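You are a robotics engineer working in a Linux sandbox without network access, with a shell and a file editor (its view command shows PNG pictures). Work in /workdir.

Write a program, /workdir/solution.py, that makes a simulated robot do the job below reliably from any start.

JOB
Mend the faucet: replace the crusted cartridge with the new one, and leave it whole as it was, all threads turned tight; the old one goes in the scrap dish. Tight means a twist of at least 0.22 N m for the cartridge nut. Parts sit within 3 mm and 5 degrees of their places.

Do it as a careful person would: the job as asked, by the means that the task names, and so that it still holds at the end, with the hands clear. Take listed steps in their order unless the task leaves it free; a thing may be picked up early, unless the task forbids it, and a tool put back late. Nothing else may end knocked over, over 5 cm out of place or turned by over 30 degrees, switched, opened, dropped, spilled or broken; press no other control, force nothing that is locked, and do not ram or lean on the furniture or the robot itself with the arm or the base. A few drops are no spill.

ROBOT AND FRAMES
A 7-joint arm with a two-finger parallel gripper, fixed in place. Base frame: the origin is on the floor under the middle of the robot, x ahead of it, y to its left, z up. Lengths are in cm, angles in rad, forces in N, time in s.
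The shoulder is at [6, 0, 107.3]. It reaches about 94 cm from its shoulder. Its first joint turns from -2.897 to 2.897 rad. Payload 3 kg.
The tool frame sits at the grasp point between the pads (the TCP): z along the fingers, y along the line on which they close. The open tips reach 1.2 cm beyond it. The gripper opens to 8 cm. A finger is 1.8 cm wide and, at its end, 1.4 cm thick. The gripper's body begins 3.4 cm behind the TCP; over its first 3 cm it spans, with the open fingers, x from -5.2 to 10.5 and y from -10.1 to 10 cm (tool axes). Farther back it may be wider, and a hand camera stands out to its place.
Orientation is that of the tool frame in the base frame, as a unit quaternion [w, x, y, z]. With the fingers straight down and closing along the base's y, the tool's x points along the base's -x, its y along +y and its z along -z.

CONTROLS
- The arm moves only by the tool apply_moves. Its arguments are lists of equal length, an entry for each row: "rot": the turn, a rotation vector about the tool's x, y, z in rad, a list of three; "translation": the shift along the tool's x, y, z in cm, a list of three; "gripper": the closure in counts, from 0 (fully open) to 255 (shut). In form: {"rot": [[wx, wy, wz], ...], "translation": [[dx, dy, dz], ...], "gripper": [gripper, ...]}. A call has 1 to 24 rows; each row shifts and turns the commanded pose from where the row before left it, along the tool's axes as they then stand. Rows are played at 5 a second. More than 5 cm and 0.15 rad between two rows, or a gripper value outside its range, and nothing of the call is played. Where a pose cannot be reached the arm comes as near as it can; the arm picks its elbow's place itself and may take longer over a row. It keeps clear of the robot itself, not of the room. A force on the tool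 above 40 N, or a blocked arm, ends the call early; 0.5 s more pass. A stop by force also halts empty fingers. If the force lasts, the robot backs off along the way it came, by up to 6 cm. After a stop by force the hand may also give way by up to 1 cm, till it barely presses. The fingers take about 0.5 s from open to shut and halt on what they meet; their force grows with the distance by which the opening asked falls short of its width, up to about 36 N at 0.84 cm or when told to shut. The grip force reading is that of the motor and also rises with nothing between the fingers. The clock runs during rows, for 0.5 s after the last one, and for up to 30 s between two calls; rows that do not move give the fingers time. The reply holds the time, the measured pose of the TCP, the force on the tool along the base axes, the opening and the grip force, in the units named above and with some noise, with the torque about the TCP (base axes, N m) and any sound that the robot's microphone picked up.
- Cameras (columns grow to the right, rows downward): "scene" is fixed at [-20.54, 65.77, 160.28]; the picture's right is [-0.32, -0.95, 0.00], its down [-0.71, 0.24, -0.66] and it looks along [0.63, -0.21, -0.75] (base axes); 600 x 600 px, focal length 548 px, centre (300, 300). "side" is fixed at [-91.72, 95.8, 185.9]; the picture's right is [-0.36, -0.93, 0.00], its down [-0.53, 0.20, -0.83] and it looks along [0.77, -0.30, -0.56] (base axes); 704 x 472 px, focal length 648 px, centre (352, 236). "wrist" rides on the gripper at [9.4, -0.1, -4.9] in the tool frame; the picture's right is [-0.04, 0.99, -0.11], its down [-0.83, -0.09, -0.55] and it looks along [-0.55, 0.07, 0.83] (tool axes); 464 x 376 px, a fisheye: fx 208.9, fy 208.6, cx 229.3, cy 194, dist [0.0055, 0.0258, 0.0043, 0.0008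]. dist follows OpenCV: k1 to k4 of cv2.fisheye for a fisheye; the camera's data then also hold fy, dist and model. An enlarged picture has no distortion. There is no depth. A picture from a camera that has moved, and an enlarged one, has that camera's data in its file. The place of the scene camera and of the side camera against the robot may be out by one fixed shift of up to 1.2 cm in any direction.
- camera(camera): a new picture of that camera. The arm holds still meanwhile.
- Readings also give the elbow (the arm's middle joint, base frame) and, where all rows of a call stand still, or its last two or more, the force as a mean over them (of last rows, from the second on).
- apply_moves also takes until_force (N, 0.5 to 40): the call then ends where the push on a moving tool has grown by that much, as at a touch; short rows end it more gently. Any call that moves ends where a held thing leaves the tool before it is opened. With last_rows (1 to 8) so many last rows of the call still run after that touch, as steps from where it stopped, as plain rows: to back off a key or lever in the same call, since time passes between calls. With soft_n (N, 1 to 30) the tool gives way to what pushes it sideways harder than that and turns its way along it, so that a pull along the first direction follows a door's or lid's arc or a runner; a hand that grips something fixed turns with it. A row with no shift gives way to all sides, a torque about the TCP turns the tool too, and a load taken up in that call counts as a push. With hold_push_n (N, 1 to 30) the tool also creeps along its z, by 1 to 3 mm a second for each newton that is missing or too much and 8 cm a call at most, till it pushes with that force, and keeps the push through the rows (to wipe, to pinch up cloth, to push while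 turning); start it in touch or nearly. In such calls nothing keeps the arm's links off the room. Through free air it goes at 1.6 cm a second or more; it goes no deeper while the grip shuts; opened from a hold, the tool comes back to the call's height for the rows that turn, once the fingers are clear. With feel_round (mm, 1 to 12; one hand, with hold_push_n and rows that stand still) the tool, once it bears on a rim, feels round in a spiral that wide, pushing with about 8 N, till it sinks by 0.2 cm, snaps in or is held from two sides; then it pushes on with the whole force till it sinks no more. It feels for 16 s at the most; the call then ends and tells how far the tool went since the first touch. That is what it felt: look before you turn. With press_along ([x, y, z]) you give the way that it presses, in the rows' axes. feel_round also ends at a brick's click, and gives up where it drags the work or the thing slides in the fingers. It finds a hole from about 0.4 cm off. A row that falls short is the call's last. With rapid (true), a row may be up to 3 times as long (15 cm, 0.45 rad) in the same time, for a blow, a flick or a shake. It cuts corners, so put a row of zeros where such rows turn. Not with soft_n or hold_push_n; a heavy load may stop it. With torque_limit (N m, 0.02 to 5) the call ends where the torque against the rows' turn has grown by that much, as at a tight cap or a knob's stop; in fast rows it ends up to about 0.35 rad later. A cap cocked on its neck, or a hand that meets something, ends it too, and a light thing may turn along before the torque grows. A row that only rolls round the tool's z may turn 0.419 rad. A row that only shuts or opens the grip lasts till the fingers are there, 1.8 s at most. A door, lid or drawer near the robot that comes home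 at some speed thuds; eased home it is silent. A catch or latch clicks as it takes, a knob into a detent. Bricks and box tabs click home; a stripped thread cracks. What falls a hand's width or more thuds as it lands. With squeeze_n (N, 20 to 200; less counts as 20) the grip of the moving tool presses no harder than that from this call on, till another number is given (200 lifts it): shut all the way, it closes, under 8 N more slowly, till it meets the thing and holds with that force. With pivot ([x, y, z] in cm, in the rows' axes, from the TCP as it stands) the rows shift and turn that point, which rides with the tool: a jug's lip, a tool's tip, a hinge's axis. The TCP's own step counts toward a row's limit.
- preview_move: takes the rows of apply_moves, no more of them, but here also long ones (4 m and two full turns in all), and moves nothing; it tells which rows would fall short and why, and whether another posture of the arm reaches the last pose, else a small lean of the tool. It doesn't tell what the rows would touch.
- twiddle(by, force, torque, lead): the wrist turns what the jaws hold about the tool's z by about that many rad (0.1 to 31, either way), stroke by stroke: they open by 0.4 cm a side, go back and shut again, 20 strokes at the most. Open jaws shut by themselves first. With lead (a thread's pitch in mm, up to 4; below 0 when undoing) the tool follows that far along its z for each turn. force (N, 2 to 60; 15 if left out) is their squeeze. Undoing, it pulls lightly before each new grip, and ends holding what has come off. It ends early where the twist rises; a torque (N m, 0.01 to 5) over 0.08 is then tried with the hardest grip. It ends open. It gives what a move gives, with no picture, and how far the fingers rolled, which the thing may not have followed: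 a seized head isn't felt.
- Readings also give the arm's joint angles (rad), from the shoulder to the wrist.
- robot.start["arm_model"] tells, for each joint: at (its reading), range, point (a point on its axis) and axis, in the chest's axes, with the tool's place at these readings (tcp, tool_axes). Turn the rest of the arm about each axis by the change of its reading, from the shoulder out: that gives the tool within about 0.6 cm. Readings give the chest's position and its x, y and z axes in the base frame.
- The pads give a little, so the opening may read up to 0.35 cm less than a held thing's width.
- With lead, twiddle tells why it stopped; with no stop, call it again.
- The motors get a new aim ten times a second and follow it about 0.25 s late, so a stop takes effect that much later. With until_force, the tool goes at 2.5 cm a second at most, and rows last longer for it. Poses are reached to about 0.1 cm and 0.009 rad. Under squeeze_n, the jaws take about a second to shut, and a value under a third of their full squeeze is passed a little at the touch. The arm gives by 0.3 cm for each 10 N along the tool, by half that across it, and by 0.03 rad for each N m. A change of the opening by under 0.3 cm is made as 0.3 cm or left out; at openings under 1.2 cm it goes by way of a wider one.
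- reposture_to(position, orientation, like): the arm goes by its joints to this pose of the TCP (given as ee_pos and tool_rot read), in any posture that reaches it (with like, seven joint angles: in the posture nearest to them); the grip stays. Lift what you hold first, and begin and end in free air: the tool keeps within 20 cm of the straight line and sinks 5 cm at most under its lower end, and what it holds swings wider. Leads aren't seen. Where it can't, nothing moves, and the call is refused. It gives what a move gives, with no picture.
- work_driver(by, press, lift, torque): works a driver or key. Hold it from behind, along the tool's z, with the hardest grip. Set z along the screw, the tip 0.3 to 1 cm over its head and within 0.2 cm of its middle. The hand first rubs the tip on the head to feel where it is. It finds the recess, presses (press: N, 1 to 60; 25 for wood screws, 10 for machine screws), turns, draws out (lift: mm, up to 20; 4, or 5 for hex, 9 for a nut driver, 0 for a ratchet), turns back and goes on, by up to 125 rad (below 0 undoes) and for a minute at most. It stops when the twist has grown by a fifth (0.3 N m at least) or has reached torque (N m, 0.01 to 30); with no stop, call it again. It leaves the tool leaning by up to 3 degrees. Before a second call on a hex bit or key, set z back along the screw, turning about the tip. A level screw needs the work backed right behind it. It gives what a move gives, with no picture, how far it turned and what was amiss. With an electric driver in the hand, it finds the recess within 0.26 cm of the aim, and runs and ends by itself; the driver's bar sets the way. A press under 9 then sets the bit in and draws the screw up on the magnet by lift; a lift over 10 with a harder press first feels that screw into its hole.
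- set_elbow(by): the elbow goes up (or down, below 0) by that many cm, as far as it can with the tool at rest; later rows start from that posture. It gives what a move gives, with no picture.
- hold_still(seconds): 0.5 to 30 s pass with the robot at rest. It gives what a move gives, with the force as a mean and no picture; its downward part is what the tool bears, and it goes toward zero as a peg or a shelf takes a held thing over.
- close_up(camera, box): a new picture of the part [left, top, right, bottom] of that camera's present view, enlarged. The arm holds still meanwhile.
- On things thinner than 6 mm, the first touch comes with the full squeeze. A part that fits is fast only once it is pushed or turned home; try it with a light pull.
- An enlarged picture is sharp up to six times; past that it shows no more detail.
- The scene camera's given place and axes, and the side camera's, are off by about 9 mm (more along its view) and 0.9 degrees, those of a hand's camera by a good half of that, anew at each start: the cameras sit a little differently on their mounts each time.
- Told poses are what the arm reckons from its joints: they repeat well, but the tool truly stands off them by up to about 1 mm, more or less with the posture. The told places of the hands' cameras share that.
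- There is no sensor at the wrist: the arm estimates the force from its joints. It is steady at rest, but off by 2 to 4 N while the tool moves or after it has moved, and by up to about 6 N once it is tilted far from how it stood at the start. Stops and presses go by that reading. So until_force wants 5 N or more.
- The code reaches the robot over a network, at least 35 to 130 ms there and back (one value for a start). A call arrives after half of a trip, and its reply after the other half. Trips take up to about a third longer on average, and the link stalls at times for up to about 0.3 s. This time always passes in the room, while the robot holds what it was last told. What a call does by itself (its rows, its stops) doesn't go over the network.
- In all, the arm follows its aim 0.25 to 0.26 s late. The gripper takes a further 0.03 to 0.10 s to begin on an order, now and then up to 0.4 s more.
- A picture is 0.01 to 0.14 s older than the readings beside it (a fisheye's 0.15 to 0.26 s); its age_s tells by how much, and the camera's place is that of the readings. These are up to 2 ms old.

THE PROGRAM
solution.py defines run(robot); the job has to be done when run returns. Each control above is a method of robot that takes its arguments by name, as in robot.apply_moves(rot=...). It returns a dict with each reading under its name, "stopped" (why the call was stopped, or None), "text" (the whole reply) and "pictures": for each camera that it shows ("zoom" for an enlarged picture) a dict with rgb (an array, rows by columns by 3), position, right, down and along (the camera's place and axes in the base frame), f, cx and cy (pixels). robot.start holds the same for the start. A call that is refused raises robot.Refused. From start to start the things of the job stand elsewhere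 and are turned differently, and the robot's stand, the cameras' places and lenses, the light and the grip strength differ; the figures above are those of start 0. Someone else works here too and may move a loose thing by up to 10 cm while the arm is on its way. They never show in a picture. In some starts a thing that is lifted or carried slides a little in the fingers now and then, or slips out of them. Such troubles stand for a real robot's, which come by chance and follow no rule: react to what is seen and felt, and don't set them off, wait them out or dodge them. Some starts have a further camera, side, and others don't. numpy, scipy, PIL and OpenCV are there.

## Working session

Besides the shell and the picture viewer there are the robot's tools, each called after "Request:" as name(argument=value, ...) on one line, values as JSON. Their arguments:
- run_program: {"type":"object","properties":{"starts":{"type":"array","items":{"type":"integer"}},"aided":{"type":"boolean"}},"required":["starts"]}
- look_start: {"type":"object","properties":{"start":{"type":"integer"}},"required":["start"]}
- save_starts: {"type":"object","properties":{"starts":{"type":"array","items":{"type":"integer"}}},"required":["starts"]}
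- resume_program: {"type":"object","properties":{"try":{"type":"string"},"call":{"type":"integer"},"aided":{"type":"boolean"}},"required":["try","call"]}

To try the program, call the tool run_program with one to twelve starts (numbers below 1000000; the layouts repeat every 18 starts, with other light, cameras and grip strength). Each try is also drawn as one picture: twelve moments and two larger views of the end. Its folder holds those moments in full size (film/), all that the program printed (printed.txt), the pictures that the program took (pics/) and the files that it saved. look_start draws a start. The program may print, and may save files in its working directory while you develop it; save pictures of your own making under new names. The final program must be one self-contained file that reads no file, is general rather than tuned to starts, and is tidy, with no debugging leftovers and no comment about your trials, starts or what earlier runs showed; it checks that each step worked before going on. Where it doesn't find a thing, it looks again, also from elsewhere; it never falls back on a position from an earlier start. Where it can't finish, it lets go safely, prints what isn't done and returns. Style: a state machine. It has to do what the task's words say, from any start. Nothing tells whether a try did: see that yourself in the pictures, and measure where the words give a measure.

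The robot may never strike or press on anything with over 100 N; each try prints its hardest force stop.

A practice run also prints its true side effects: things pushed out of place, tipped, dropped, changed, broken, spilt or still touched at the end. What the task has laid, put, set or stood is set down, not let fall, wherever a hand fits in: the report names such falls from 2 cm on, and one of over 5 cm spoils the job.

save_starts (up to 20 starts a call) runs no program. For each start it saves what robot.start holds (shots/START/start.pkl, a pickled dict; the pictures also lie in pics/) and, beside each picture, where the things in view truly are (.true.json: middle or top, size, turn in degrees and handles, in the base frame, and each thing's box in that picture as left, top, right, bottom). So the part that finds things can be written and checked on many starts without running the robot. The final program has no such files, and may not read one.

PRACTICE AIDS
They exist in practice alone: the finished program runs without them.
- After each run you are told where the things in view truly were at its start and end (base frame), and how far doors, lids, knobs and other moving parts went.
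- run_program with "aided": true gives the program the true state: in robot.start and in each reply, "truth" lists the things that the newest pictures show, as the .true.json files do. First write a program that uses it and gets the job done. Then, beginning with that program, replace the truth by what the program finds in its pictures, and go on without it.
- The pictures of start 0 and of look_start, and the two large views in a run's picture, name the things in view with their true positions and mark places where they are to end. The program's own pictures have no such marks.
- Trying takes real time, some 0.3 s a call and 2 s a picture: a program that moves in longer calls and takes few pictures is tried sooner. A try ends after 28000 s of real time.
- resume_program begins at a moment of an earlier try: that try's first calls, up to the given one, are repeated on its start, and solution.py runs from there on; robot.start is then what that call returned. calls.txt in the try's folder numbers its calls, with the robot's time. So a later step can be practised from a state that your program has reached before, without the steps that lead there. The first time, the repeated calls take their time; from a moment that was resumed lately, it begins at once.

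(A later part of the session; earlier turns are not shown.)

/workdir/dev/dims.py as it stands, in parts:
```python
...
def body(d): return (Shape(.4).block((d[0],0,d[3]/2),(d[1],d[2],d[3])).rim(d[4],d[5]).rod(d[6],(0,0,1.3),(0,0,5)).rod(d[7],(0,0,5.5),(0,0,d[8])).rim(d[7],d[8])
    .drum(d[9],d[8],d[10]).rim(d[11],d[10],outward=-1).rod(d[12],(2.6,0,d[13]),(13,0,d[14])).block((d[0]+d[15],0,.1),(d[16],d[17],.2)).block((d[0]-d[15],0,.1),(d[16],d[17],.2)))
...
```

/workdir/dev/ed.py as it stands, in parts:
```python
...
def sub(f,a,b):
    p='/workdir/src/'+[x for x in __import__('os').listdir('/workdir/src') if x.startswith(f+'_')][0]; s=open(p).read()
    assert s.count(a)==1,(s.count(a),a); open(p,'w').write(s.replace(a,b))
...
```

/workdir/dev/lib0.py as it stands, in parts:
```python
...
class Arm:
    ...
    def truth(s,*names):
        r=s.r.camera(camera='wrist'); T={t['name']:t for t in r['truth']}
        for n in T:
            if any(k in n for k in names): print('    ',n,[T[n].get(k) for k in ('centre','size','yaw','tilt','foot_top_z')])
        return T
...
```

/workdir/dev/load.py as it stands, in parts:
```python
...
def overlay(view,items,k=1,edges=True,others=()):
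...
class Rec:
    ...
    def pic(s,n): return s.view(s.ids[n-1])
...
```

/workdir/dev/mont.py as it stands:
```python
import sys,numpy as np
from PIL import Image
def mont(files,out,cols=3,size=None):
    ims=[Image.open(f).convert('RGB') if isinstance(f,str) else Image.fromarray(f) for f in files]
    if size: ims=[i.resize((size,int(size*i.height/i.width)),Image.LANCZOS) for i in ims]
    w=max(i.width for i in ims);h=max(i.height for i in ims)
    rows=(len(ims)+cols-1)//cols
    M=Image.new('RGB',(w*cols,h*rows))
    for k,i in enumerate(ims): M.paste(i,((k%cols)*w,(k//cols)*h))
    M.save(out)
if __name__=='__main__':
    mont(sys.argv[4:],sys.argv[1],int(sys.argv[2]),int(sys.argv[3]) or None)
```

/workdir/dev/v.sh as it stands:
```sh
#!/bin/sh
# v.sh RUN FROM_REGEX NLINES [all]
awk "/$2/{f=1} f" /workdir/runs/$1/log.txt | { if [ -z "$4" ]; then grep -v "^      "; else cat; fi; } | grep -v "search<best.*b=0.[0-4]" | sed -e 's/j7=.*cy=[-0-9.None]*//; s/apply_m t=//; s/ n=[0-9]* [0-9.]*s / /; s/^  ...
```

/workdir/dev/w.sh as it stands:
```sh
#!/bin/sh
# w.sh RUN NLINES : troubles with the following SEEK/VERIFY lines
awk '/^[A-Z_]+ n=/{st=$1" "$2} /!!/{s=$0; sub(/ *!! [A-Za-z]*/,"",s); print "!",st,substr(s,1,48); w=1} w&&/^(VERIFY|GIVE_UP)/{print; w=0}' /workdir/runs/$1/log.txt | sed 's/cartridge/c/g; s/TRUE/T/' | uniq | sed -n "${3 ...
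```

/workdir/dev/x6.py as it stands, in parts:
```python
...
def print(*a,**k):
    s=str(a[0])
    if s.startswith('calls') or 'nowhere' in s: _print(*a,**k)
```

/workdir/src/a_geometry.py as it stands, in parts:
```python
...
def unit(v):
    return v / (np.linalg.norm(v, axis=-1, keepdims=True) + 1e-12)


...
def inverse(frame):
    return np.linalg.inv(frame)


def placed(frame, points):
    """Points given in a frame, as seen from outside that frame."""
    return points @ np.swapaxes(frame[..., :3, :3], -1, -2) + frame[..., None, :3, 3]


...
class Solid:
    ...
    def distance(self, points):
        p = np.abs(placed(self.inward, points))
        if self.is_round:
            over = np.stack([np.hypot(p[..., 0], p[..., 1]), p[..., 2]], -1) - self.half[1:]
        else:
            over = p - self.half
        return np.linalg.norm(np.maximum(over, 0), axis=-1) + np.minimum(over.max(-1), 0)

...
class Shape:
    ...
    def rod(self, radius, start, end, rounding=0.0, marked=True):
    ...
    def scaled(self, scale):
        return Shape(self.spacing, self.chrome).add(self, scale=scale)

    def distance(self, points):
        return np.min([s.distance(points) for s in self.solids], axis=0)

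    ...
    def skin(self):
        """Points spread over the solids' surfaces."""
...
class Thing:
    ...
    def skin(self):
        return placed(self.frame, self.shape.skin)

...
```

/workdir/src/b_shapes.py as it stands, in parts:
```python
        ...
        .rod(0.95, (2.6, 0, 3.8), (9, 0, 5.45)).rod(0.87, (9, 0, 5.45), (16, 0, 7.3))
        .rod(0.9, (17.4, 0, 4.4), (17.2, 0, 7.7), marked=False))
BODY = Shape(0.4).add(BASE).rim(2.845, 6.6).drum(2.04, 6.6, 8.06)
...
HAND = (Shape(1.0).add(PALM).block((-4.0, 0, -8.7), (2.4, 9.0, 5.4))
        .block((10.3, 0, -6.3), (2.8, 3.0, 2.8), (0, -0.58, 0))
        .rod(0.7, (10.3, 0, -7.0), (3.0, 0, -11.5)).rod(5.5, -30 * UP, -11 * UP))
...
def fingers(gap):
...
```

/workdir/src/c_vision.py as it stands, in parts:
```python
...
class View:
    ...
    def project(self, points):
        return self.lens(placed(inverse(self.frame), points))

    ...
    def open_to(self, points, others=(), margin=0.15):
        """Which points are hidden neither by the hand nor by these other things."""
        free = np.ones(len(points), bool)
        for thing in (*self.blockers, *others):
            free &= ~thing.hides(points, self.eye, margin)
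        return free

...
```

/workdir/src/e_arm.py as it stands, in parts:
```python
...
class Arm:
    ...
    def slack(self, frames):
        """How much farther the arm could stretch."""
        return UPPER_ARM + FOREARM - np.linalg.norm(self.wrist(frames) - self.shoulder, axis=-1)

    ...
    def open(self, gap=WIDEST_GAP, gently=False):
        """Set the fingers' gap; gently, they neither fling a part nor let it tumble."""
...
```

```bash
cd /workdir && for r in 129 133 139; do echo == $r; dev/w.sh 052_start$r 40; done
```

```text
== 129
! PARK n=47 ('TEST let go')
VERIFY n=73 lever (23.09,58.43,74.50) y-109.4 t0.7 T (23.14,58.41,74.4) y-109.0 t0
! PARK n=87 ('TEST let go')
VERIFY n=114 lever (7.87,72.66,76.51) y-9.5 t90.3 T (11.10,70.70,73.2) y-10.0 t90
! RELEASE n=136 ('it is not where it was')
VERIFY n=158 lever (20.39,61.52,74.48) y93.2 t0.7 T (20.38,61.50,74.4) y93.0 t0
! PARK n=174 ('TEST let go')
VERIFY n=230 lever (63.13,50.47,76.44) y50.4 t90.0 T (64.30,54.10,73.2) y50.0 t90
! RELEASE n=255 ('it is not where it was')
VERIFY n=277 lever (18.33,63.71,74.48) y-15.3 t0.5 T (18.32,63.71,74.4) y-15.0 t0
! PARK n=291 ('TEST let go')
VERIFY n=318 lever (47.37,60.26,77.13) y-154.0 t179.8 T (44.20,58.70,74.4) y-153.0 t180
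! APPROACH n=318 ('the fingers met something on their way round i
VERIFY n=345 lever (47.39,60.25,77.17) y-153.7 t179.5 T (44.20,58.70,74.4) y-153.0 t180
! APPROACH n=345 ('the arm met something on its way')
VERIFY n=362 lever (47.37,60.25,77.16) y-153.6 t179.4 T (44.20,58.70,74.4) y-153.0 t180
! APPROACH n=362 ('the arm met something on its way')
VERIFY n=386 lever (47.36,60.25,77.16) y-153.7 t179.5 T (44.20,58.70,74.4) y-153.0 t180
! APPROACH n=386 ('the arm met something on its way')
VERIFY n=411 lever (47.38,60.25,77.17) y-153.7 t179.5 T (44.20,58.70,74.4) y-153.0 t180
! APPROACH n=411 ('the arm met something on its way')
VERIFY n=436 lever (47.36,60.26,77.15) y-153.7 t179.6 T (44.20,58.70,74.4) y-153.0 t180
! APPROACH n=436 ('the arm met something on its way')
VERIFY n=459 lever (47.38,60.27,77.16) y-153.6 t179.3 T (44.20,58.70,74.4) y-153.0 t180
! APPROACH n=459 ('the arm met something on its way')
VERIFY n=484 lever (47.37,60.25,77.15) y-153.7 t179.5 T (44.20,58.70,74.4) y-153.0 t180
! APPROACH n=484 ('the arm met something on its way')
VERIFY n=502 lever (47.37,60.25,77.17) y-153.7 t179.7 T (44.20,58.70,74.4) y-153.0 t180
! APPROACH n=502 ('the arm met something on its way')
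VERIFY n=527 lever (47.38,60.25,77.17) y-153.7 t179.4 T (44.20,58.70,74.4) y-153.0 t180
! APPROACH n=527 ('the arm met something on its way')
VERIFY n=546 lever (47.37,60.26,77.16) y-153.6 t179.5 T (44.20,58.70,74.4) y-153.0 t180
! APPROACH n=546 ('the arm met something on its way')
VERIFY n=569 lever (47.39,60.26,77.16) y-153.9 t179.6 T (44.20,58.70,74.4) y-153.0 t180
! APPROACH n=569 ('the arm met something on its way')
GIVE_UP n=573 lever (47.39,60.26,77.16) y-153.9 t179.6 T (44.20,58.70,74.4) y-153.0 t180
== 133
! PARK n=48 ('TEST let go')
VERIFY n=76 lever (8.26,65.08,75.51) y-124.7 t89.9 T (7.30,61.50,72.2) y-125.0 t90
! RELEASE n=98 ('it is not where it was')
VERIFY n=121 lever (-1.09,68.64,73.56) y-57.6 t0.7 T (-1.05,68.67,73.4) y-58.0 t0
! PARK n=135 ('TEST let go')
VERIFY n=162 lever (0.65,69.80,73.54) y53.5 t0.6 T (0.64,69.77,73.4) y54.0 t0
! PARK n=178 ('it slipped out of the fingers')
VERIFY n=199 lever (11.54,70.95,73.56) y52.8 t0.4 T (11.49,71.00,73.4) y53.0 t0
! PARK n=214 ('TEST let go')
VERIFY n=270 lever (51.72,52.92,76.21) y53.9 t179.7 T (53.80,55.80,73.4) y54.0 t180
! RELEASE n=338 ('it is not where it was')
! SEEK n=344 ('the arm fell short')
! SEEK n=345 ('the arm fell short')
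! SEEK n=346 ('the arm fell short')
! SEEK n=347 ('the arm fell short')
! SEEK n=348 ('the arm fell short')
! SEEK n=349 ('the arm fell short')
! SEEK n=350 ('the arm fell short')
! SEEK n=351 ('the arm fell short')
! SEEK n=352 ('the arm fell short')
! SEEK n=353 ('the arm fell short')
! SEEK n=354 ('the arm fell short')
GIVE_UP n=355 lever (59.01,31.46,74.39) y-99.1 t28.0 T (58.56,30.99,73.4) y-137.0 t0
! WITHDRAW n=355 ('the arm fell short')
== 139
! PARK n=46 ('TEST let go')
VERIFY n=73 lever (-2.20,66.40,75.82) y14.2 t89.2 T (1.60,65.90,72.5) y14.0 t90
! RELEASE n=95 ('it is not where it was')
VERIFY n=120 lever (-13.30,67.55,73.82) y57.9 t0.1 T (-13.28,67.49,73.8) y58.0 t0
! APPROACH n=120 ('it is not where it was')
VERIFY n=167 lever (-14.70,59.89,73.81) y48.6 t0.4 T (-14.63,59.82,73.8) y49.0 t0
! PARK n=182 ('TEST let go')
VERIFY n=210 lever (-17.57,67.26,73.82) y-119.2 t0.5 T (-17.58,67.20,73.8) y-119.0 t0
! PARK n=224 ('TEST let go')
VERIFY n=252 lever (-11.65,67.53,73.78) y129.9 t0.7 T (-11.62,67.48,73.8) y130.0 t0
! PARK n=266 ('TEST let go')
VERIFY n=293 lever (-3.93,71.80,75.80) y75.8 t89.3 T (-1.70,74.90,72.5) y76.0 t90
! PARK n=349 ('it slipped out of the fingers')
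VERIFY n=367 shroud (42.44,43.91,73.84) y2.2 t0.3 T (42.40,43.90,73.8) y-49.0 t0
! PARK n=381 ('TEST let go')
VERIFY n=408 shroud (46.60,34.72,77.26) y-2.6 t179.6 T (46.50,34.70,73.8) y-28.0 t180
! PARK n=421 ('it slipped out of the fingers')
VERIFY n=441 shroud (46.92,34.23,77.26) y4.4 t179.6 T (46.90,34.20,73.8) y-22.0 t180
! PARK n=569 ('TEST let go')
GIVE_UP n=811 shroud None T (-212.30,-98.10,-0.9) y166.0 t90
```

```bash
cd /workdir && dev/v.sh 052_start129 "VERIFY n=318" 60 all | cut -c1-170; head -40 runs/052_start129/log.txt | grep -A3 MEASURED
```

```text
VERIFY n=318 lever (47.37,60.26,77.13) y-154.0 t179.8 TRUE (44.20,58.70,74.4) y-153.0 t180
APPROACH n=318 lever (47.37,60.26,77.13) y-154.0 t179.8 TRUE (44.20,58.70,74.4) y-153.0 t180
319 set_elb t=582.7 n=0 {'by': 20} p=[52.88, 59.02, 87.54] F=[1.5, 0.6, -1.0] gap=8.02    
320 588.6 n=23  p=[47.41, 60.29, 87.43] F=[0.2, 0.1, -1.4] gap=8.02    
321 592.3 n=14 {'until_force': 10} p=[47.4, 60.25, 79.59] F=[0.9, 0.2, -1.2] gap=8.02    
confirm pic61 b=0.82 (47.40,60.20,77.13) y-153.9 t179.8 TRUE (44.20,58.70,74.4) y-153.0 t180
324 595.2 n=2  p=[47.32, 59.86, 79.42] F=[-1.6, -8.6, -0.2] gap=6.46    
325 596.0 n=1  p=[47.36, 59.91, 79.4] F=[-4.1, -14.5, -1.8] gap=6.5    
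326 596.7 n=1  p=[47.42, 59.97, 79.39] F=[-5.6, -22.0, -2.0] gap=6.57    
327 597.5 n=1  p=[47.43, 59.96, 79.44] F=[-5.3, -25.3, -3.3] gap=6.61    
328 598.8 n=7 {'until_force': 8} p=[47.76, 60.14, 79.35] F=[1.3, -0.6, -2.1] gap=6.35    stopped in row 4: the force on the tool change
!! Trouble('the fingers met something on their way round it')
SEEK n=328 lever (47.40,60.20,77.13) y-153.9 t179.8 TRUE (44.20,58.70,74.4) y-153.0 t180
329 600.2 n=4  p=[47.73, 60.15, 79.36] F=[0.9, 0.7, -2.3] gap=7.98    
330 602.2 n=7  p=[48.54, 59.1, 84.16] F=[0.8, 0.4, -0.4] gap=7.98    
331 604.0 n=6  p=[48.59, 59.13, 100.36] F=[1.7, 1.0, -1.5] gap=7.98    
332 607.0 n=11  p=[53.42, 60.29, 100.28] F=[0.4, 0.1, -1.2] gap=7.98    
333 607.8 n=1  p=[53.37, 60.21, 100.54] F=[0.6, -0.3, -0.4] gap=7.98    
334 609.2 n=4  p=[53.37, 60.24, 93.41] F=[0.3, 1.2, 1.1] gap=7.98    
335 612.1 n=10 {'until_force': 10} p=[53.36, 60.21, 87.42] F=[0.9, -0.5, -1.2] gap=7.98    
338 616.8 n=14  p=[47.43, 60.28, 87.4] F=[1.5, -0.2, 0.3] gap=7.98    
339 617.5 n=1 {'until_force': 10} p=[47.36, 60.19, 87.45] F=[0.5, -0.1, 0.1] gap=7.98    
342 623.1 n=19  p=[47.4, 60.16, 87.44] F=[1.0, -0.2, -0.1] gap=7.98    
343 623.9 n=1 {'until_force': 10} p=[47.39, 60.18, 87.41] F=[0.7, 0.5, -1.0] gap=7.98    
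best pic64 b=0.72 (47.39,60.25,77.17) y-153.7 t179.5 TRUE (44.20,58.70,74.4) y-153.0 t180
best pic64 b=0.72 (47.39,60.25,77.16) y-153.5 t179.1 TRUE (44.20,58.70,74.4) y-153.0 t180
best pic64 b=0.72 (47.39,60.25,77.16) y-153.6 t179.1 TRUE (44.20,58.70,74.4) y-153.0 t180
VERIFY n=345 lever (47.39,60.25,77.17) y-153.7 t179.5 TRUE (44.20,58.70,74.4) y-153.0 t180
APPROACH n=345 lever (47.39,60.25,77.17) y-153.7 t179.5 TRUE (44.20,58.70,74.4) y-153.0 t180
346 636.9 n=7  p=[47.39, 60.22, 87.44] F=[0.2, 0.8, -1.8] gap=7.98    
347 640.9 n=13 {'until_force': 10} p=[47.32, 60.19, 80.09] F=[0.1, 0.6, -0.9] gap=7.98    stopped in row 13: the force on the tool chan
!! Trouble('the arm met something on its way')
SEEK n=347 lever (47.39,60.25,77.17) y-153.7 t179.5 TRUE (44.20,58.70,74.4) y-153.0 t180
348 642.8 n=7  p=[49.43, 57.39, 83.62] F=[1.4, 1.6, -2.5] gap=7.98    
349 644.6 n=6  p=[49.46, 57.39, 100.44] F=[0.5, -0.6, -2.4] gap=7.98    
350 646.8 n=7  p=[47.45, 60.33, 100.49] F=[1.1, 0.2, -0.6] gap=7.98    
351 648.1 n=4  p=[47.42, 60.32, 93.41] F=[0.8, 0.0, -0.2] gap=7.98    
352 651.1 n=10 {'until_force': 10} p=[47.35, 60.29, 87.41] F=[0.6, 1.3, -0.6] gap=7.98    
355 656.8 n=19  p=[47.38, 60.26, 87.41] F=[0.7, 0.1, -1.3] gap=7.98    
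356 657.5 n=1 {'until_force': 10} p=[47.37, 60.27, 87.43] F=[0.5, 0.0, -0.8] gap=7.98    
359 662.1 n=14  p=[53.29, 60.3, 87.4] F=[0.5, 0.9, -1.5] gap=7.98    
360 662.9 n=1 {'until_force': 10} p=[53.43, 60.21, 87.51] F=[1.0, 0.7, -0.8] gap=7.98    
best pic67 b=0.71 (47.37,60.25,77.16) y-153.6 t179.4 TRUE (44.20,58.70,74.4) y-153.0 t180
best pic67 b=0.71 (47.38,60.25,77.16) y-153.7 t179.4 TRUE (44.20,58.70,74.4) y-153.0 t180
best pic67 b=0.71 (47.38,60.25,77.17) y-153.7 t179.4 TRUE (44.20,58.70,74.4) y-153.0 t180
VERIFY n=362 lever (47.37,60.25,77.16) y-153.6 t179.4 TRUE (44.20,58.70,74.4) y-153.0 t180
APPROACH n=362 lever (47.37,60.25,77.16) y-153.6 t179.4 TRUE (44.20,58.70,74.4) y-153.0 t180
363 678.8 n=24  p=[49.31, 60.18, 87.49] F=[1.8, 0.8, -1.0] gap=7.98    
364 681.6 n=11  p=[47.44, 60.19, 87.42] F=[1.0, -0.4, -2.1] gap=7.98    
365 685.3 n=13 {'until_force': 10} p=[47.44, 60.14, 79.64] F=[1.5, -2.3, -0.3] gap=7.98    
confirm pic68 b=0.52 (47.42,60.22,77.16) y-153.9 t179.4 TRUE (44.20,58.70,74.4) y-153.0 t180
368 688.2 n=2  p=[46.87, 59.82, 79.61] F=[-13.5, -16.4, 2.7] gap=6.61    
369 689.7 n=2  p=[46.95, 59.9, 79.61] F=[-23.4, -28.7, 5.5] gap=6.84    
370 690.5 n=2  p=[47.04, 60.02, 79.47] F=[0.5, 1.2, -2.0] gap=7.49    stopped in row 2: the force on the tool passed its limit at 45 N 
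!! Trouble('the arm met something on its way')
SEEK n=370 lever (47.42,60.22,77.16) y-153.9 t179.4 TRUE (44.20,58.70,74.4) y-153.0 t180
371 691.5 n=1  p=[47.04, 59.97, 79.52] F=[0.8, 1.0, -1.3] gap=7.98    
372 693.5 n=7  p=[49.24, 57.16, 83.01] F=[1.1, 0.4, -1.7] gap=7.98    
373 695.2 n=6  p=[49.22, 57.09, 100.47] F=[1.4, -0.2, -2.5] gap=7.98    
374 697.5 n=7  p=[47.4, 60.14, 100.44] F=[0.4, 0.3, 0.4] gap=7.98    
  MEASURED (30.36,71.51,74.43) y-40.7 t0.0 size 0.949 lever 11.01 [-0.31 -0.1   1.04] TRUE (30.40,71.50,80.7) y-41.0 t0 [46.6, 47.6, 74.8] [11.0, 4.0, 2.7] [84.3, 86.9] 
  leaflet (61.02,85.42,74.43) y-55.6 t0.0 TRUE (60.50,86.70,74.4) y-56.0 t0 
  dish (46.56,47.77,74.43) y155.5 t0.0 new (18.57,77.89,74.43) y0.0 t0.0 TRUE (18.20,78.40,74.4) y-160.0 t0
NEXT_STEP n=33 lever (30.36,71.51,84.38) y-40.7 t0.0 TRUE (30.36,71.50,84.3) y-41.0 t0
```

```bash
cd /workdir && dev/v.sh 052_start133 "VERIFY n=270" 110 all | cut -c1-150; grep -A3 MEASURED runs/052_start133/log.txt; ls runs/052_start133 runs/052_start133/film
```

```text
VERIFY n=270 lever (51.72,52.92,76.21) y53.9 t179.7 TRUE (53.80,55.80,73.4) y54.0 t180
APPROACH n=270 lever (51.72,52.92,76.21) y53.9 t179.7 TRUE (53.80,55.80,73.4) y54.0 t180
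271 476.9 n=24  p=[54.76, 53.12, 95.16] F=[0.8, 1.6, 0.5] gap=8.0    
272 479.2 n=8  p=[51.71, 53.04, 87.16] F=[1.1, 1.9, 1.4] gap=8.0    
273 480.2 n=2  p=[51.66, 52.97, 84.69] F=[2.6, 1.6, 2.1] gap=8.0    
274 483.2 n=10 {'until_force': 10} p=[51.71, 52.92, 78.68] F=[1.0, 3.2, 2.2] gap=8.0    
confirm pic52 b=0.89 (51.81,52.93,76.21) y53.5 t179.7 TRUE (53.80,55.80,73.4) y54.0 t180
277 485.8 n=2  p=[51.72, 52.92, 78.7] F=[1.2, 3.1, 2.2] gap=6.4    
278 487.9 n=8 {'until_force': 8} p=[51.84, 52.9, 75.89] F=[1.3, 1.7, 2.3] gap=6.4    
confirm pic53 b=0.86 (51.78,52.93,76.21) y53.6 t179.7 TRUE (53.80,55.80,73.4) y54.0 t180
GRIP n=280 lever (51.78,52.93,76.21) y53.6 t179.7 TRUE (53.80,55.80,73.4) y54.0 t180
281 491.1 n=5  p=[51.85, 52.9, 75.9] F=[1.1, 1.8, 2.5] gap=4.39    
282 492.5 n=3 {'squeeze_n': 30} p=[51.84, 52.9, 75.9] F=[1.4, 1.8, 2.1] gap=3.85    
LIFT n=282 lever (51.78,52.93,76.21) y53.6 t179.7 TRUE (53.80,55.80,73.4) y54.0 t180
283 493.9 n=4  p=[51.8, 52.92, 77.83] F=[1.9, 0.5, -1.2] gap=3.85    
inspect_grip pic54 b=0.88 (51.76,52.95,78.14) y53.6 t179.6 TRUE (53.80,55.80,75.3) y54.0 t180
inspect_grip pic54 b=0.92 (51.79,52.95,78.10) y53.3 t178.6 TRUE (53.80,55.80,75.3) y54.0 t180
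PARK n=285 lever (51.79,52.95,78.10) y53.3 t178.6 TRUE (53.80,55.80,75.3) y54.0 t180
286 497.4 n=4  p=[51.81, 52.93, 83.04] F=[2.7, 2.1, -0.9] gap=3.85    
287 502.8 n=24  p=[61.06, 37.41, 82.68] F=[0.3, 2.6, 0.5] gap=3.85    
288 503.8 n=2  p=[61.88, 36.14, 83.76] F=[1.7, 2.9, -0.6] gap=3.85    
289 504.5 n=1 {'until_force': 10} p=[61.88, 36.12, 83.61] F=[1.8, 2.6, -0.2] gap=3.85    
292 508.7 n=10 {'until_force': 8} p=[61.92, 36.13, 77.7] F=[0.6, 0.4, 0.2] gap=3.85    
293 512.3 n=20 {'until_force': 6} p=[61.89, 36.14, 75.81] F=[1.6, 0.9, 1.3] gap=3.85    stopped in row 15: the force on the tool change
RELEASE n=293 lever (62.14,36.03,75.68) y-110.8 t95.7 TRUE (59.50,33.40,73.0) y-112.0 t99
294 514.5 n=7  p=[61.89, 36.13, 75.8] F=[1.9, 1.0, 0.8] gap=6.36    
295 515.9 n=4  p=[63.32, 35.68, 78.38] F=[2.1, 1.8, 0.8] gap=6.36    
296 517.3 n=4  p=[63.35, 35.6, 81.85] F=[3.1, 1.0, -0.1] gap=6.36    
297 518.7 n=4  p=[63.34, 35.6, 81.85] F=[3.2, 1.2, 0.0] gap=8.0    
confirm pic56 b=0.46 (62.26,35.85,75.68) y-110.6 t95.7 TRUE (59.80,33.10,72.2) y-109.0 t90
SEEK n=299 lever (62.26,35.85,75.68) y-110.6 t95.7 TRUE (59.80,33.10,72.2) y-109.0 t90
300 522.1 n=7  p=[65.73, 34.8, 86.09] F=[1.3, 2.0, -0.2] gap=8.0    
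on_a_finger pic57 b=0.29 (66.25,37.37,85.93) y-119.0 t95.7 TRUE (59.80,33.10,72.2) y-109.0 t90
303 525.1 n=5  p=[65.78, 34.77, 99.41] F=[1.8, 1.3, 0.4] gap=8.0    
304 set_elb t=526.6 n=0 {'by': 20} p=[65.78, 34.77, 99.42] F=[1.2, 2.1, 0.6] gap=8.0    
305 528.4 n=6  p=[67.1, 36.29, 99.45] F=[1.5, 0.9, 0.8] gap=8.0    
306 530.1 n=4  p=[67.07, 36.26, 92.51] F=[-0.7, 1.6, 2.8] gap=8.0    
307 533.1 n=10 {'until_force': 10} p=[67.08, 36.26, 86.46] F=[-0.5, 1.9, 2.5] gap=8.0    
310 537.8 n=14  p=[61.01, 36.27, 86.47] F=[1.0, 1.0, -0.4] gap=8.0    
311 538.6 n=1 {'until_force': 10} p=[61.03, 36.32, 86.43] F=[1.2, -0.3, -0.5] gap=8.0    
314 544.4 n=19  p=[61.06, 36.27, 86.47] F=[0.6, 1.3, 1.2] gap=8.0    
315 545.2 n=1 {'until_force': 10} p=[61.04, 36.27, 86.46] F=[0.8, 0.9, 0.8] gap=8.0    
best pic60 b=0.76 (62.17,35.91,75.48) y-108.3 t89.8 TRUE (59.80,33.10,72.2) y-109.0 t90
best pic60 b=0.76 (62.15,35.92,75.47) y-108.2 t88.9 TRUE (59.80,33.10,72.2) y-109.0 t90
best pic60 b=0.75 (62.15,35.89,75.48) y-109.3 t89.8 TRUE (59.80,33.10,72.2) y-109.0 t90
VERIFY n=317 lever (62.17,35.91,75.48) y-108.3 t89.8 TRUE (59.80,33.10,72.2) y-109.0 t90
APPROACH n=317 lever (62.17,35.91,75.48) y-108.3 t89.8 TRUE (59.80,33.10,72.2) y-109.0 t90
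318 set_elb t=555.7 n=0 {'by': 20} p=[61.01, 36.3, 86.44] F=[1.0, 0.8, 0.9] gap=8.0    
319 557.5 n=6  p=[61.49, 36.15, 86.43] F=[0.4, 2.3, 0.9] gap=8.0    
320 560.6 n=11 {'until_force': 10} p=[61.41, 36.15, 80.08] F=[-0.5, 1.5, 1.4] gap=8.0    
confirm pic61 b=0.83 (62.14,35.96,75.48) y-108.6 t89.8 TRUE (59.80,33.10,72.2) y-109.0 t90
323 563.2 n=2  p=[61.4, 36.15, 80.09] F=[-0.7, 1.3, 1.5] gap=6.4    
324 566.2 n=12 {'until_force': 8} p=[61.4, 36.19, 75.44] F=[0.8, 0.1, 1.3] gap=6.4    
confirm pic62 b=0.77 (62.15,35.96,75.48) y-108.6 t89.8 TRUE (59.80,33.10,72.2) y-109.0 t90
GRIP n=326 lever (62.15,35.96,75.48) y-108.6 t89.8 TRUE (59.80,33.10,72.2) y-109.0 t90
327 569.2 n=5  p=[61.39, 36.19, 75.44] F=[0.4, 0.0, 1.4] gap=4.39    
328 570.5 n=3 {'squeeze_n': 32} p=[61.39, 36.19, 75.45] F=[-0.1, -0.4, 1.8] gap=3.83    
LIFT n=328 lever (62.15,35.96,75.48) y-108.6 t89.8 TRUE (59.80,33.10,72.2) y-109.0 t90
329 572.0 n=4  p=[61.4, 36.22, 77.4] F=[-0.4, 0.5, -1.1] gap=3.83    
inspect_grip pic63 b=0.75 (62.16,35.95,77.43) y-109.0 t89.7 TRUE (59.80,33.10,74.1) y-109.0 t90
inspect_grip pic63 b=0.79 (62.19,35.94,77.39) y-109.4 t88.7 TRUE (59.80,33.10,74.1) y-109.0 t90
PARK n=331 lever (62.19,35.94,77.39) y-109.4 t88.7 TRUE (59.80,33.10,74.1) y-109.0 t90
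332 575.6 n=4  p=[61.47, 36.23, 82.46] F=[0.4, 0.7, -0.6] gap=3.83    
333 578.3 n=10  p=[58.75, 31.47, 83.14] F=[2.9, 2.3, -0.8] gap=3.83    
334 579.1 n=1 {'until_force': 10} p=[58.6, 31.45, 83.07] F=[3.5, 1.3, -0.3] gap=3.83    
337 583.3 n=10 {'until_force': 8} p=[58.61, 31.52, 77.1] F=[1.0, 2.4, 0.9] gap=3.83    
338 587.1 n=20 {'until_force': 6} p=[58.61, 31.47, 75.11] F=[0.3, 2.6, 1.4] gap=3.83    stopped in row 16: the force on the tool change
RELEASE n=338 lever (59.01,31.46,74.39) y-99.1 t28.0 TRUE (57.80,28.00,72.6) y-99.0 t29
339 589.3 n=7  p=[58.6, 31.48, 75.09] F=[0.5, 2.9, 0.8] gap=6.44    
340 591.2 n=4  p=[60.73, 31.36, 77.04] F=[0.9, 3.7, 0.1] gap=6.44    
341 592.8 n=5  p=[60.89, 31.44, 81.6] F=[1.6, 2.8, -0.5] gap=6.44    
342 594.2 n=4  p=[60.9, 31.45, 81.6] F=[1.8, 3.0, -0.5] gap=8.0    
confirm pic65 b=0.35 (58.90,31.01,74.39) y-94.8 t28.0 TRUE (58.56,30.99,73.4) y-137.0 t0
!! Trouble('it is not where it was')
SEEK n=344 lever (59.01,31.46,74.39) y-99.1 t28.0 TRUE (58.56,30.99,73.4) y-137.0 t0
345 596.5 n=7  p=[61.32, 31.33, 82.04] F=[1.8, 3.1, -0.6] gap=8.0    
!! Trouble('the arm fell short')
SEEK n=345 lever (59.01,31.46,74.39) y-99.1 t28.0 TRUE (58.56,30.99,73.4) y-137.0 t0
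346 597.3 n=7  p=[61.33, 31.32, 82.13] F=[1.5, 2.2, 0.1] gap=8.0    
!! Trouble('the arm fell short')
SEEK n=346 lever (59.01,31.46,74.39) y-99.1 t28.0 TRUE (58.56,30.99,73.4) y-137.0 t0
347 598.1 n=7  p=[61.45, 31.24, 82.27] F=[1.8, 2.7, 0.0] gap=8.0    
!! Trouble('the arm fell short')
SEEK n=347 lever (59.01,31.46,74.39) y-99.1 t28.0 TRUE (58.56,30.99,73.4) y-137.0 t0
348 599.0 n=7  p=[61.43, 31.25, 82.32] F=[1.2, 3.2, -0.4] gap=8.0    
!! Trouble('the arm fell short')
SEEK n=348 lever (59.01,31.46,74.39) y-99.1 t28.0 TRUE (58.56,30.99,73.4) y-137.0 t0
349 599.7 n=7  p=[61.42, 31.15, 82.43] F=[2.1, 3.3, 0.0] gap=8.0    
!! Trouble('the arm fell short')
SEEK n=349 lever (59.01,31.46,74.39) y-99.1 t28.0 TRUE (58.56,30.99,73.4) y-137.0 t0
350 600.5 n=7  p=[61.52, 31.12, 82.55] F=[1.8, 3.2, 0.0] gap=8.0    
!! Trouble('the arm fell short')
SEEK n=350 lever (59.01,31.46,74.39) y-99.1 t28.0 TRUE (58.56,30.99,73.4) y-137.0 t0
351 601.4 n=7  p=[61.51, 31.02, 82.62] F=[1.8, 2.4, 0.0] gap=8.0    
!! Trouble('the arm fell short')
SEEK n=351 lever (59.01,31.46,74.39) y-99.1 t28.0 TRUE (58.56,30.99,73.4) y-137.0 t0
352 602.1 n=7  p=[61.56, 30.98, 82.73] F=[2.2, 2.5, 0.4] gap=8.0    
!! Trouble('the arm fell short')
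SEEK n=352 lever (59.01,31.46,74.39) y-99.1 t28.0 TRUE (58.56,30.99,73.4) y-137.0 t0
353 602.9 n=7  p=[61.58, 30.93, 82.85] F=[2.6, 2.8, -0.1] gap=8.0    
!! Trouble('the arm fell short')
SEEK n=353 lever (59.01,31.46,74.39) y-99.1 t28.0 TRUE (58.56,30.99,73.4) y-137.0 t0
354 603.7 n=7  p=[61.63, 30.93, 82.93] F=[1.6, 3.1, 0.2] gap=8.0    
!! Trouble('the arm fell short')
SEEK n=354 lever (59.01,31.46,74.39) y-99.1 t28.0 TRUE (58.56,30.99,73.4) y-137.0 t0
355 604.5 n=7  p=[61.63, 30.83, 83.02] F=[2.4, 2.8, 0.4] gap=8.0    
!! Trouble('the arm fell short')
GIVE_UP n=355 lever (59.01,31.46,74.39) y-99.1 t28.0 TRUE (58.56,30.99,73.4) y-137.0 t0
WITHDRAW n=355 lever (59.01,31.46,74.39) y-99.1 t28.0 TRUE (58.56,30.99,73.4) y-137.0 t0
356 605.3 n=4  p=[61.67, 30.78, 83.16] F=[2.4, 2.7, 0.2] gap=8.0    
  MEASURED (25.96,53.95,73.47) y-48.5 t0.0 size 0.948 lever 11.00 [0.21 0.07 1.  ] TRUE (26.00,54.00,79.7) y-49.0 t0 [45.2, 33.5, 73.8] [11.0, 4.0, 2.6] [83.3, 85.9] 
  leaflet (38.43,76.51,73.47) y-55.6 t0.0 TRUE (38.10,76.40,73.4) y-55.0 t0 
  dish (45.34,33.61,73.47) y87.4 t0.0 new (10.62,50.36,73.47) y0.0 t0.0 TRUE (10.50,51.10,73.4) y115.0 t0
NEXT_STEP n=36 lever (25.96,53.95,83.41) y-48.5 t0.0 TRUE (26.00,54.04,83.3) y-49.0 t0
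runs/052_start133:
calls.txt
film
film.png
log.txt
pics
printed.txt
rec.pkl
solution.py

runs/052_start133/film:
00_0s.png
01_19s.png
02_49s.png
03_84s.png
04_109s.png
05_142s.png
06_190s.png
07_236s.png
08_300s.png
09_374s.png
10_503s.png
11_605s.png
```

```bash
cd /workdir && cat dev/load.py dev/ed.py; tail -5 runs/052_start133/calls.txt | cut -c1-300; cat > /tmp/a.py <<'E'
exec(open('/workdir/dev/load.py').read())
import pickle
R=pickle.load(open('/workdir/runs/052_start133/rec.pkl','rb'))
V=[r for r in R if r[0]=='view' and r[2] is not None]
F=V[-1][2][0]
print(np.round(F,2))
class A(Arm):
    def __init__(s): s.shoulder=np.array([6,0,107.3]); s.mid_roll=0; s.roll_span=2.9
a=A()
for p in ([60.9,31.45,81.6],[61.32,31.33,82.04],[61.45,31.24,82.27],[61.67,30.78,83.16]):
    G=F.copy(); G[:3,3]=p; print(p,a.slack(G))
R=pickle.load(open('/workdir/runs/052_start129/rec.pkl','rb'))
for i,r in enumerate(R):
    if r[0]=='fit' and r[1]=='confirm' and i>150:
        F,gap=R[r[3][0]][2]; body=Thing('b',BODY.scaled(r[6]),r[5]['faucet body'])
        if abs(F[0,3]-47.4)<.3:
            print(i,np.round(F[:3,3],2),np.round(F[:3,1],2),np.round(F[:3,2],2),[round(body.distance(placed(F,fingers(g).skin)).min(),2) for g in (8,7.2,6.4)],round(body.distance(placed(F,HAND.skin)).min(),2), np.round(placed(inverse(F)@body.frame,np.array([[17.4,0,4.4],[17.2,0,7.7]])*r[6]),1).tolist())
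E
python3 /tmp/a.py
```

```text
import glob,pickle,json,sys,time
from PIL import Image
sys.path.insert(0,'/workdir/dev')
from mont import mont
for f in sorted(glob.glob('/workdir/src/[a-z]_*.py')): exec(compile(open(f).read(),f,'exec'))
np.set_printoptions(precision=3,suppress=True,linewidth=170)
def overlay(view,items,k=1,edges=True,others=()):
    im=cv2.resize(view.rgb,None,fx=k,fy=k,interpolation=cv2.INTER_CUBIC).copy()
    if edges:
        p=np.rint((view.edges[0][np.unique(view.edges[1])]+.5)*k-.5).astype(int).clip(0,np.array(im.shape[1::-1])-1); im[p[:,1],p[:,0]]=(255,255,255)
    for shape,frame in items:
        m=visible_match(shape,frame,view,others); c=m.closeness(.05)
        for p,w,cc in zip(m.pixels,m.weight,c):
            if w>0: cv2.circle(im,tuple(int(round((v+.5)*k-.5)) for v in p),2,(0,255,255) if cc>.5 else (255,0,0),-1)
    return im
class Rec:
    def __init__(s,run):
        s.R=pickle.load(open(f'/workdir/runs/{run}/rec.pkl','rb')); s.mount=Mount(); s.c={}
        s.fits=[r for r in s.R if r[0]=='fit']; s.ids=[i for i,r in enumerate(s.R) if r[0]=='view' and r[2] is not None]
        s.mount.error=s.fits[-1][7]; s.size=s.fits[-1][6]
    def view(s,i):
        if i not in s.c:
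            _,p,h,t=s.R[i]; p=dict(p); p['rgb']=cv2.imdecode(p['rgb'],1)
            v=s.c[i]=View(p,s.mount if h else None,[Thing('p',PALM,h[0]),Thing('f',fingers(h[1]),h[0])] if h else ()); v.truth=t; v.tool=h and h[0]
        return s.c[i]
    def pic(s,n): return s.view(s.ids[n-1])
    def shape(s,name):
        for k,v in (('lever',LEVER),('shroud',SHROUD),('nut',NUT),('cartridge',CARTRIDGE),('body',BODY)):
            if k in name: return v.scaled(s.size)
        return DISH if 'dish' in name else LEAFLET
    def things(s,fit,but=None): return [Thing(k,s.shape(k),f) for k,f in fit[5].items() if k!=but]
import re
def sub(f,a,b):
    p='/workdir/src/'+[x for x in __import__('os').listdir('/workdir/src') if x.startswith(f+'_')][0]; s=open(p).read()
    assert s.count(a)==1,(s.count(a),a); open(p,'w').write(s.replace(a,b))
def func(f,name,new):
    """replace the def of that name (with its decorators kept)"""
    p='/workdir/src/'+[x for x in __import__('os').listdir('/workdir/src') if x.startswith(f+'_')][0]; L=open(p).read().split('\n')
    i=[k for k,l in enumerate(L) if re.match(rf'\s*def {name}\(',l)]; assert len(i)==1,(name,i); i=i[0]
    ind=len(L[i])-len(L[i].lstrip()); j=i+1
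    while j<len(L) and (not L[j].strip() or len(L[j])-len(L[j].lstrip())>ind): j+=1
    while not L[j-1].strip(): j-=1
    if not new.strip(): j+=1 if ind else 2
    L[i:j]=new.strip('\n').split('\n') if new.strip() else []; open(p,'w').write('\n'.join(L))
352 602.1 s apply_moves
353 602.9 s apply_moves
354 603.7 s apply_moves
355 604.5 s apply_moves
356 605.3 s apply_moves
[[-0.64  0.01 -0.77 60.9 ]
 [ 0.    1.    0.01 31.45]
 [ 0.77  0.   -0.64 81.6 ]
 [ 0.    0.    0.    1.  ]]
[60.9, 31.45, 81.6] 0.30863956454417973
[61.32, 31.33, 82.04] 0.00475718974533379
[61.45, 31.24, 82.27] -0.06276040149860762
[61.67, 30.78, 83.16] -0.03004875999661749
165 [47.43 60.14 79.64] [ 0.81  0.59 -0.01] [-0.42  0.57 -0.7 ] [np.float64(1.02), np.float64(0.92), np.float64(0.9)] 3.89 [[1.5, -3.3, 3.0], [3.9, -3.4, 0.9]]
176 [47.27 60.25 79.75] [ 0.8   0.59 -0.01] [-0.42  0.57 -0.71] [np.float64(0.9), np.float64(0.77), np.float64(0.73)] 3.76 [[1.3, -3.2, 2.9], [3.7, -3.3, 0.9]]
187 [47.41 60.17 79.66] [ 0.81  0.59 -0.01] [-0.42  0.57 -0.71] [np.float64(0.99), np.float64(0.89), np.float64(0.87)] 3.86 [[1.5, -3.3, 3.0], [3.8, -3.4, 0.9]]
198 [47.31 60.25 79.66] [ 0.8  0.6 -0. ] [-0.42  0.56 -0.71] [np.float64(0.92), np.float64(0.8), np.float64(0.76)] 3.74 [[1.4, -3.2, 2.9], [3.8, -3.3, 0.8]]
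209 [47.41 60.17 79.79] [ 0.8   0.6  -0.01] [-0.43  0.56 -0.71] [np.float64(1.02), np.float64(0.91), np.float64(0.89)] 3.93 [[1.4, -3.3, 3.1], [3.7, -3.3, 1.0]]
229 [47.29 60.23 79.78] [ 0.8  0.6 -0. ] [-0.42  0.57 -0.71] [np.float64(0.93), np.float64(0.8), np.float64(0.76)] 3.79 [[1.3, -3.2, 3.0], [3.7, -3.3, 0.9]]
249 [47.29 60.25 79.77] [ 0.8   0.59 -0.  ] [-0.42  0.57 -0.71] [np.float64(0.91), np.float64(0.78), np.float64(0.74)] 3.79 [[1.3, -3.2, 3.0], [3.7, -3.3, 0.9]]
```

```bash
cd /workdir && cat dev/mont.py | head -20; cat > /tmp/a.py <<'E'
exec(open('/workdir/dev/load.py').read())
r=Rec('052_start129')
fit=r.R[165]; body=fit[5]['faucet body']
ims=[]
for n in (62,63,64,68):
    v=r.pic(n); im=overlay(v,[(BODY.scaled(r.size),body)],edges=False); ims.append(cv2.resize(im,(560,560)))
Image.fromarray(np.vstack([np.hstack(ims[:2]),np.hstack(ims[2:])])).save('/tmp/o.png')
E
python3 /tmp/a.py
```

```text
import sys,numpy as np
from PIL import Image
def mont(files,out,cols=3,size=None):
    ims=[Image.open(f).convert('RGB') if isinstance(f,str) else Image.fromarray(f) for f in files]
    if size: ims=[i.resize((size,int(size*i.height/i.width)),Image.LANCZOS) for i in ims]
    w=max(i.width for i in ims);h=max(i.height for i in ims)
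    rows=(len(ims)+cols-1)//cols
    M=Image.new('RGB',(w*cols,h*rows))
    for k,i in enumerate(ims): M.paste(i,((k%cols)*w,(k//cols)*h))
    M.save(out)
if __name__=='__main__':
    mont(sys.argv[4:],sys.argv[1],int(sys.argv[2]),int(sys.argv[3]) or None)
```

View /tmp/o.png

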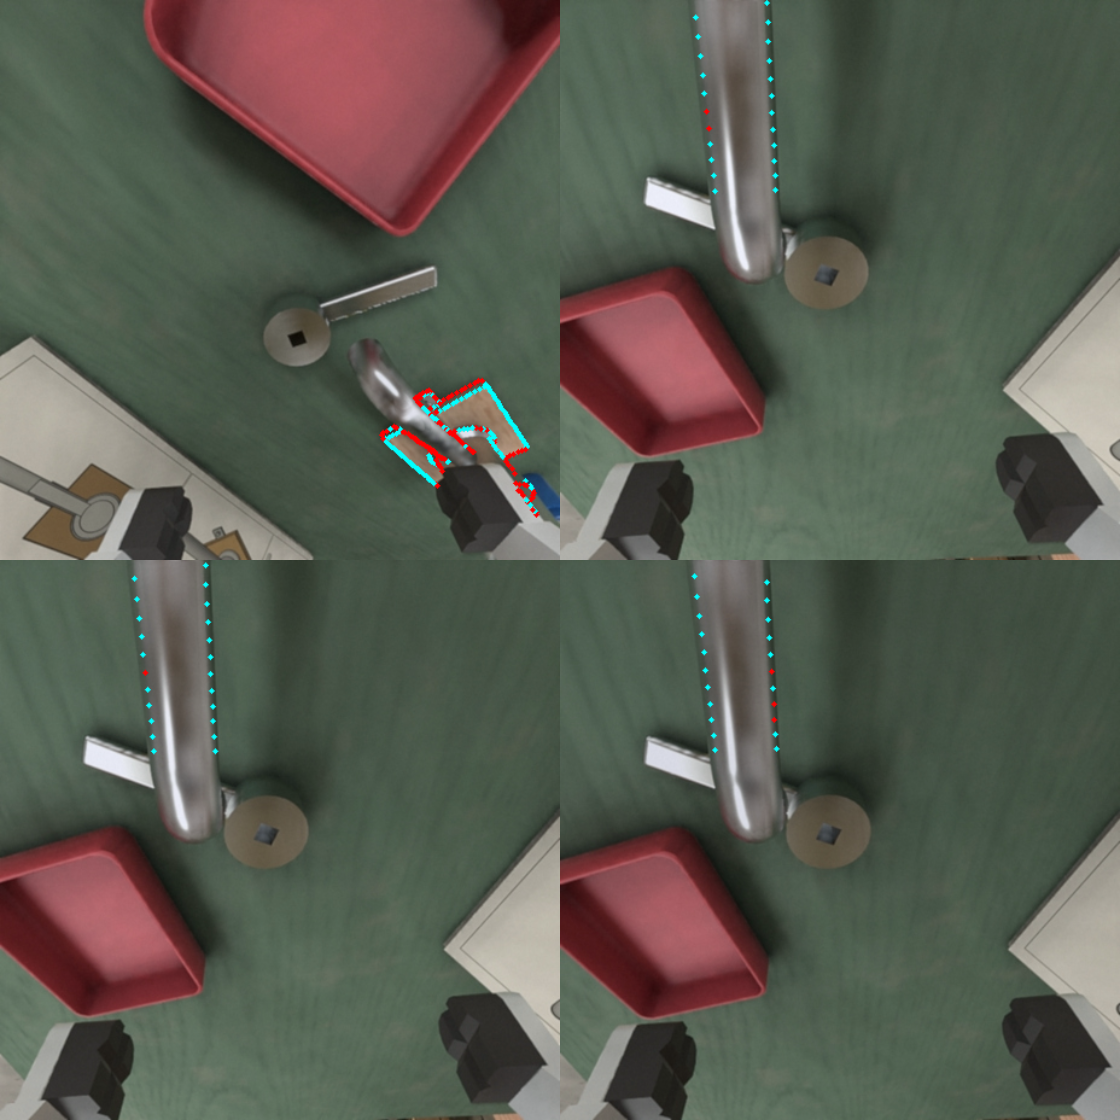

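```bash
cd /workdir && cat > /tmp/a.py <<'E'
exec(open('/workdir/dev/load.py').read())
r=Rec('052_start129')
fit=r.R[165]; body=fit[5]['faucet body']
print({k:(t.get('centre'),t.get('size'),t.get('foot_top_z')) for k,t in r.pic(62).truth.items()})
B=BODY.scaled(r.size); sk=B.skin[B.skin[:,0]>13]; P=placed(body,sk)
ims=[]
cands=[]
tip=placed(body,np.array([[16.4,0,6.]]))[0]
for n in range(1,len(r.ids)+1):
    v=r.pic(n); px=v.project(tip[None])[0]
    if (px>40).all() and (px<v.size-40).all():
        s=unit(tip-v.eye); d=np.linalg.norm(v.project((tip+body[:3,0])[None])[0]-px)
        cands.append((-abs(s@body[:3,1]),n,d))
for _,n,d in [c for c in sorted(cands) if c[2]>8][:6]:
    v=r.pic(n); px=v.project(tip[None])[0]; h=d*5; k=180/h
    M=np.array([[k,0,180-k*px[0]],[0,k,180-k*px[1]]]); im=cv2.warpAffine(v.rgb,M,(360,360),flags=cv2.INTER_CUBIC)
    for p in v.project(P): cv2.circle(im,tuple(int(x) for x in M@[*p,1]),1,(255,255,0),-1)
    ims.append(im)
mont(ims,'/tmp/o.png',3)
E
python3 /tmp/a.py
```

```text
{'new cartridge': ([18.2, 78.4, 77.6], [3.3, 3.6, 6.4], [74.4, 80.8]), 'faucet shroud': ([30.4, 71.5, 82.4], [5.4, 5.4, 3.4], [80.7, 84.1]), 'faucet lever': ([44.2, 58.7, 75.7], [11.0, 4.0, 2.7], [74.4, 77.1]), 'faucet scrap': (None, [11.0, 8.2], None), 'scrap dish': ([46.5, 47.5, 75.8], [12.3, 9.6, 2.8], [74.4, 77.2]), 'leaflet': ([60.5, 86.7, 88.2], [43.7, 20.0, 27.6], [74.4, 102.0]), 'crusted cartridge': ([30.3, 71.4, 82.9], [3.3, 3.6, 6.4], [79.7, 86.1]), 'cartridge nut': ([30.4, 71.5, 82.4], [4.8, 4.8, 2.3], [81.3, 83.6])}
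```

View /tmp/o.png

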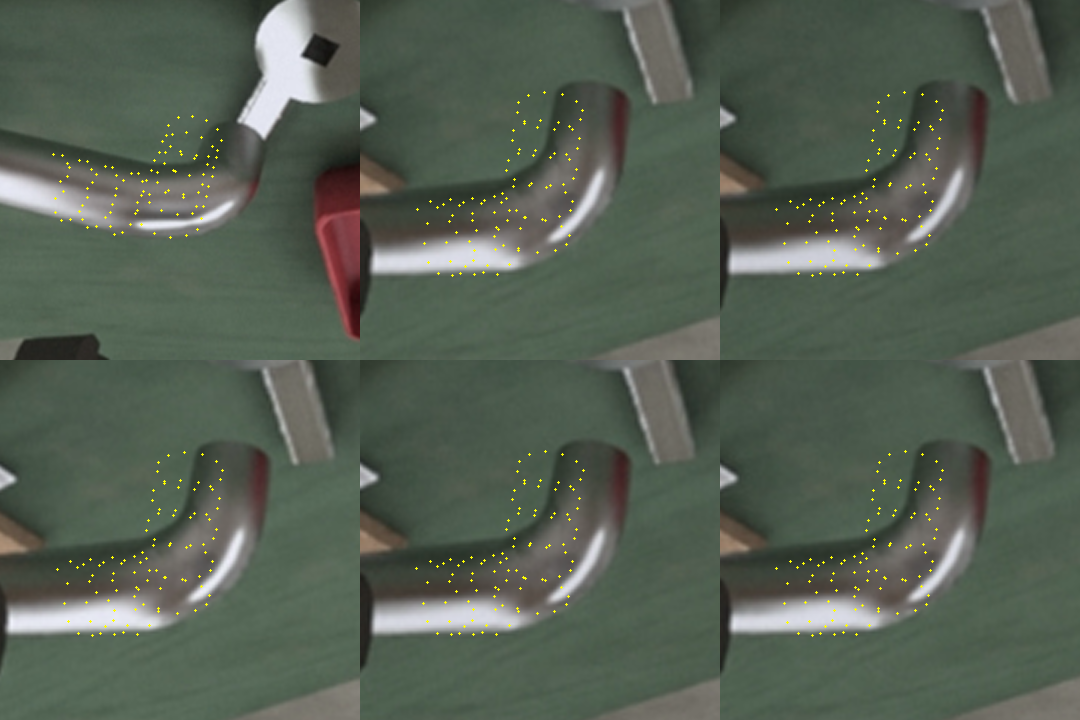

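```bash
cd /workdir && cat > /tmp/e.py <<'E'
exec(open('/workdir/dev/ed.py').read())
sub('b','''        .rod(0.9, (17.4, 0, 4.4), (17.2, 0, 7.7), marked=False))''','''        .rod(0.95, (16, 0, 7.3), (18.4, 0, 6.8), marked=False)
        .rod(1.0, (18.6, 0, 3.9), (18.3, 0, 7.1), marked=False))''')
E
python3 /tmp/e.py; cat > /tmp/a.py <<'E'
exec(open('/workdir/dev/load.py').read())
ims=[]
for run in ('052_start129','052_start133','052_start131','052_start136','052_start137','052_start139','048_start124','048_start127'):
  try: r=Rec(run)
  except Exception as e: print(run,e); continue
  body=r.fits[-1][5]['faucet body']
  B=BODY.scaled(r.size); sk=B.skin[B.skin[:,0]>13]; P=placed(body,sk)
  cands=[]
  tip=placed(body,np.array([[16.4,0,6.]]))[0]
  for n in range(1,min(70,len(r.ids))+1):
    v=r.pic(n); px=v.project(tip[None])[0]
    if (px>40).all() and (px<v.size-40).all() and v.open_to(tip[None],[]).all():
        s=unit(tip-v.eye); d=np.linalg.norm(v.project((tip+body[:3,0])[None])[0]-px)
        cands.append((-abs(s@body[:3,1])*min(d,15),n,d))
  for _,n,d in sorted(cands)[:1]:
    v=r.pic(n); px=v.project(tip[None])[0]; h=d*5; k=130/h
    M=np.array([[k,0,130-k*px[0]],[0,k,130-k*px[1]]]); im=cv2.warpAffine(v.rgb,M,(260,260),flags=cv2.INTER_CUBIC)
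    for p in v.project(P): cv2.circle(im,tuple(int(x) for x in M@[*p,1]),1,(255,255,0),-1)
    ims.append(im); print(run,r.size)
mont(ims,'/tmp/o.png',4)
E
python3 /tmp/a.py
```

```text
052_start129 0.9488286132141885
052_start133 0.9482291949876824
052_start131 0.9831271213606655
052_start136 0.9399460466607756
052_start137 0.9345497541876302
052_start139 0.9623429592713828
048_start124 0.999600062030964
048_start127 0.9856503295200302
```

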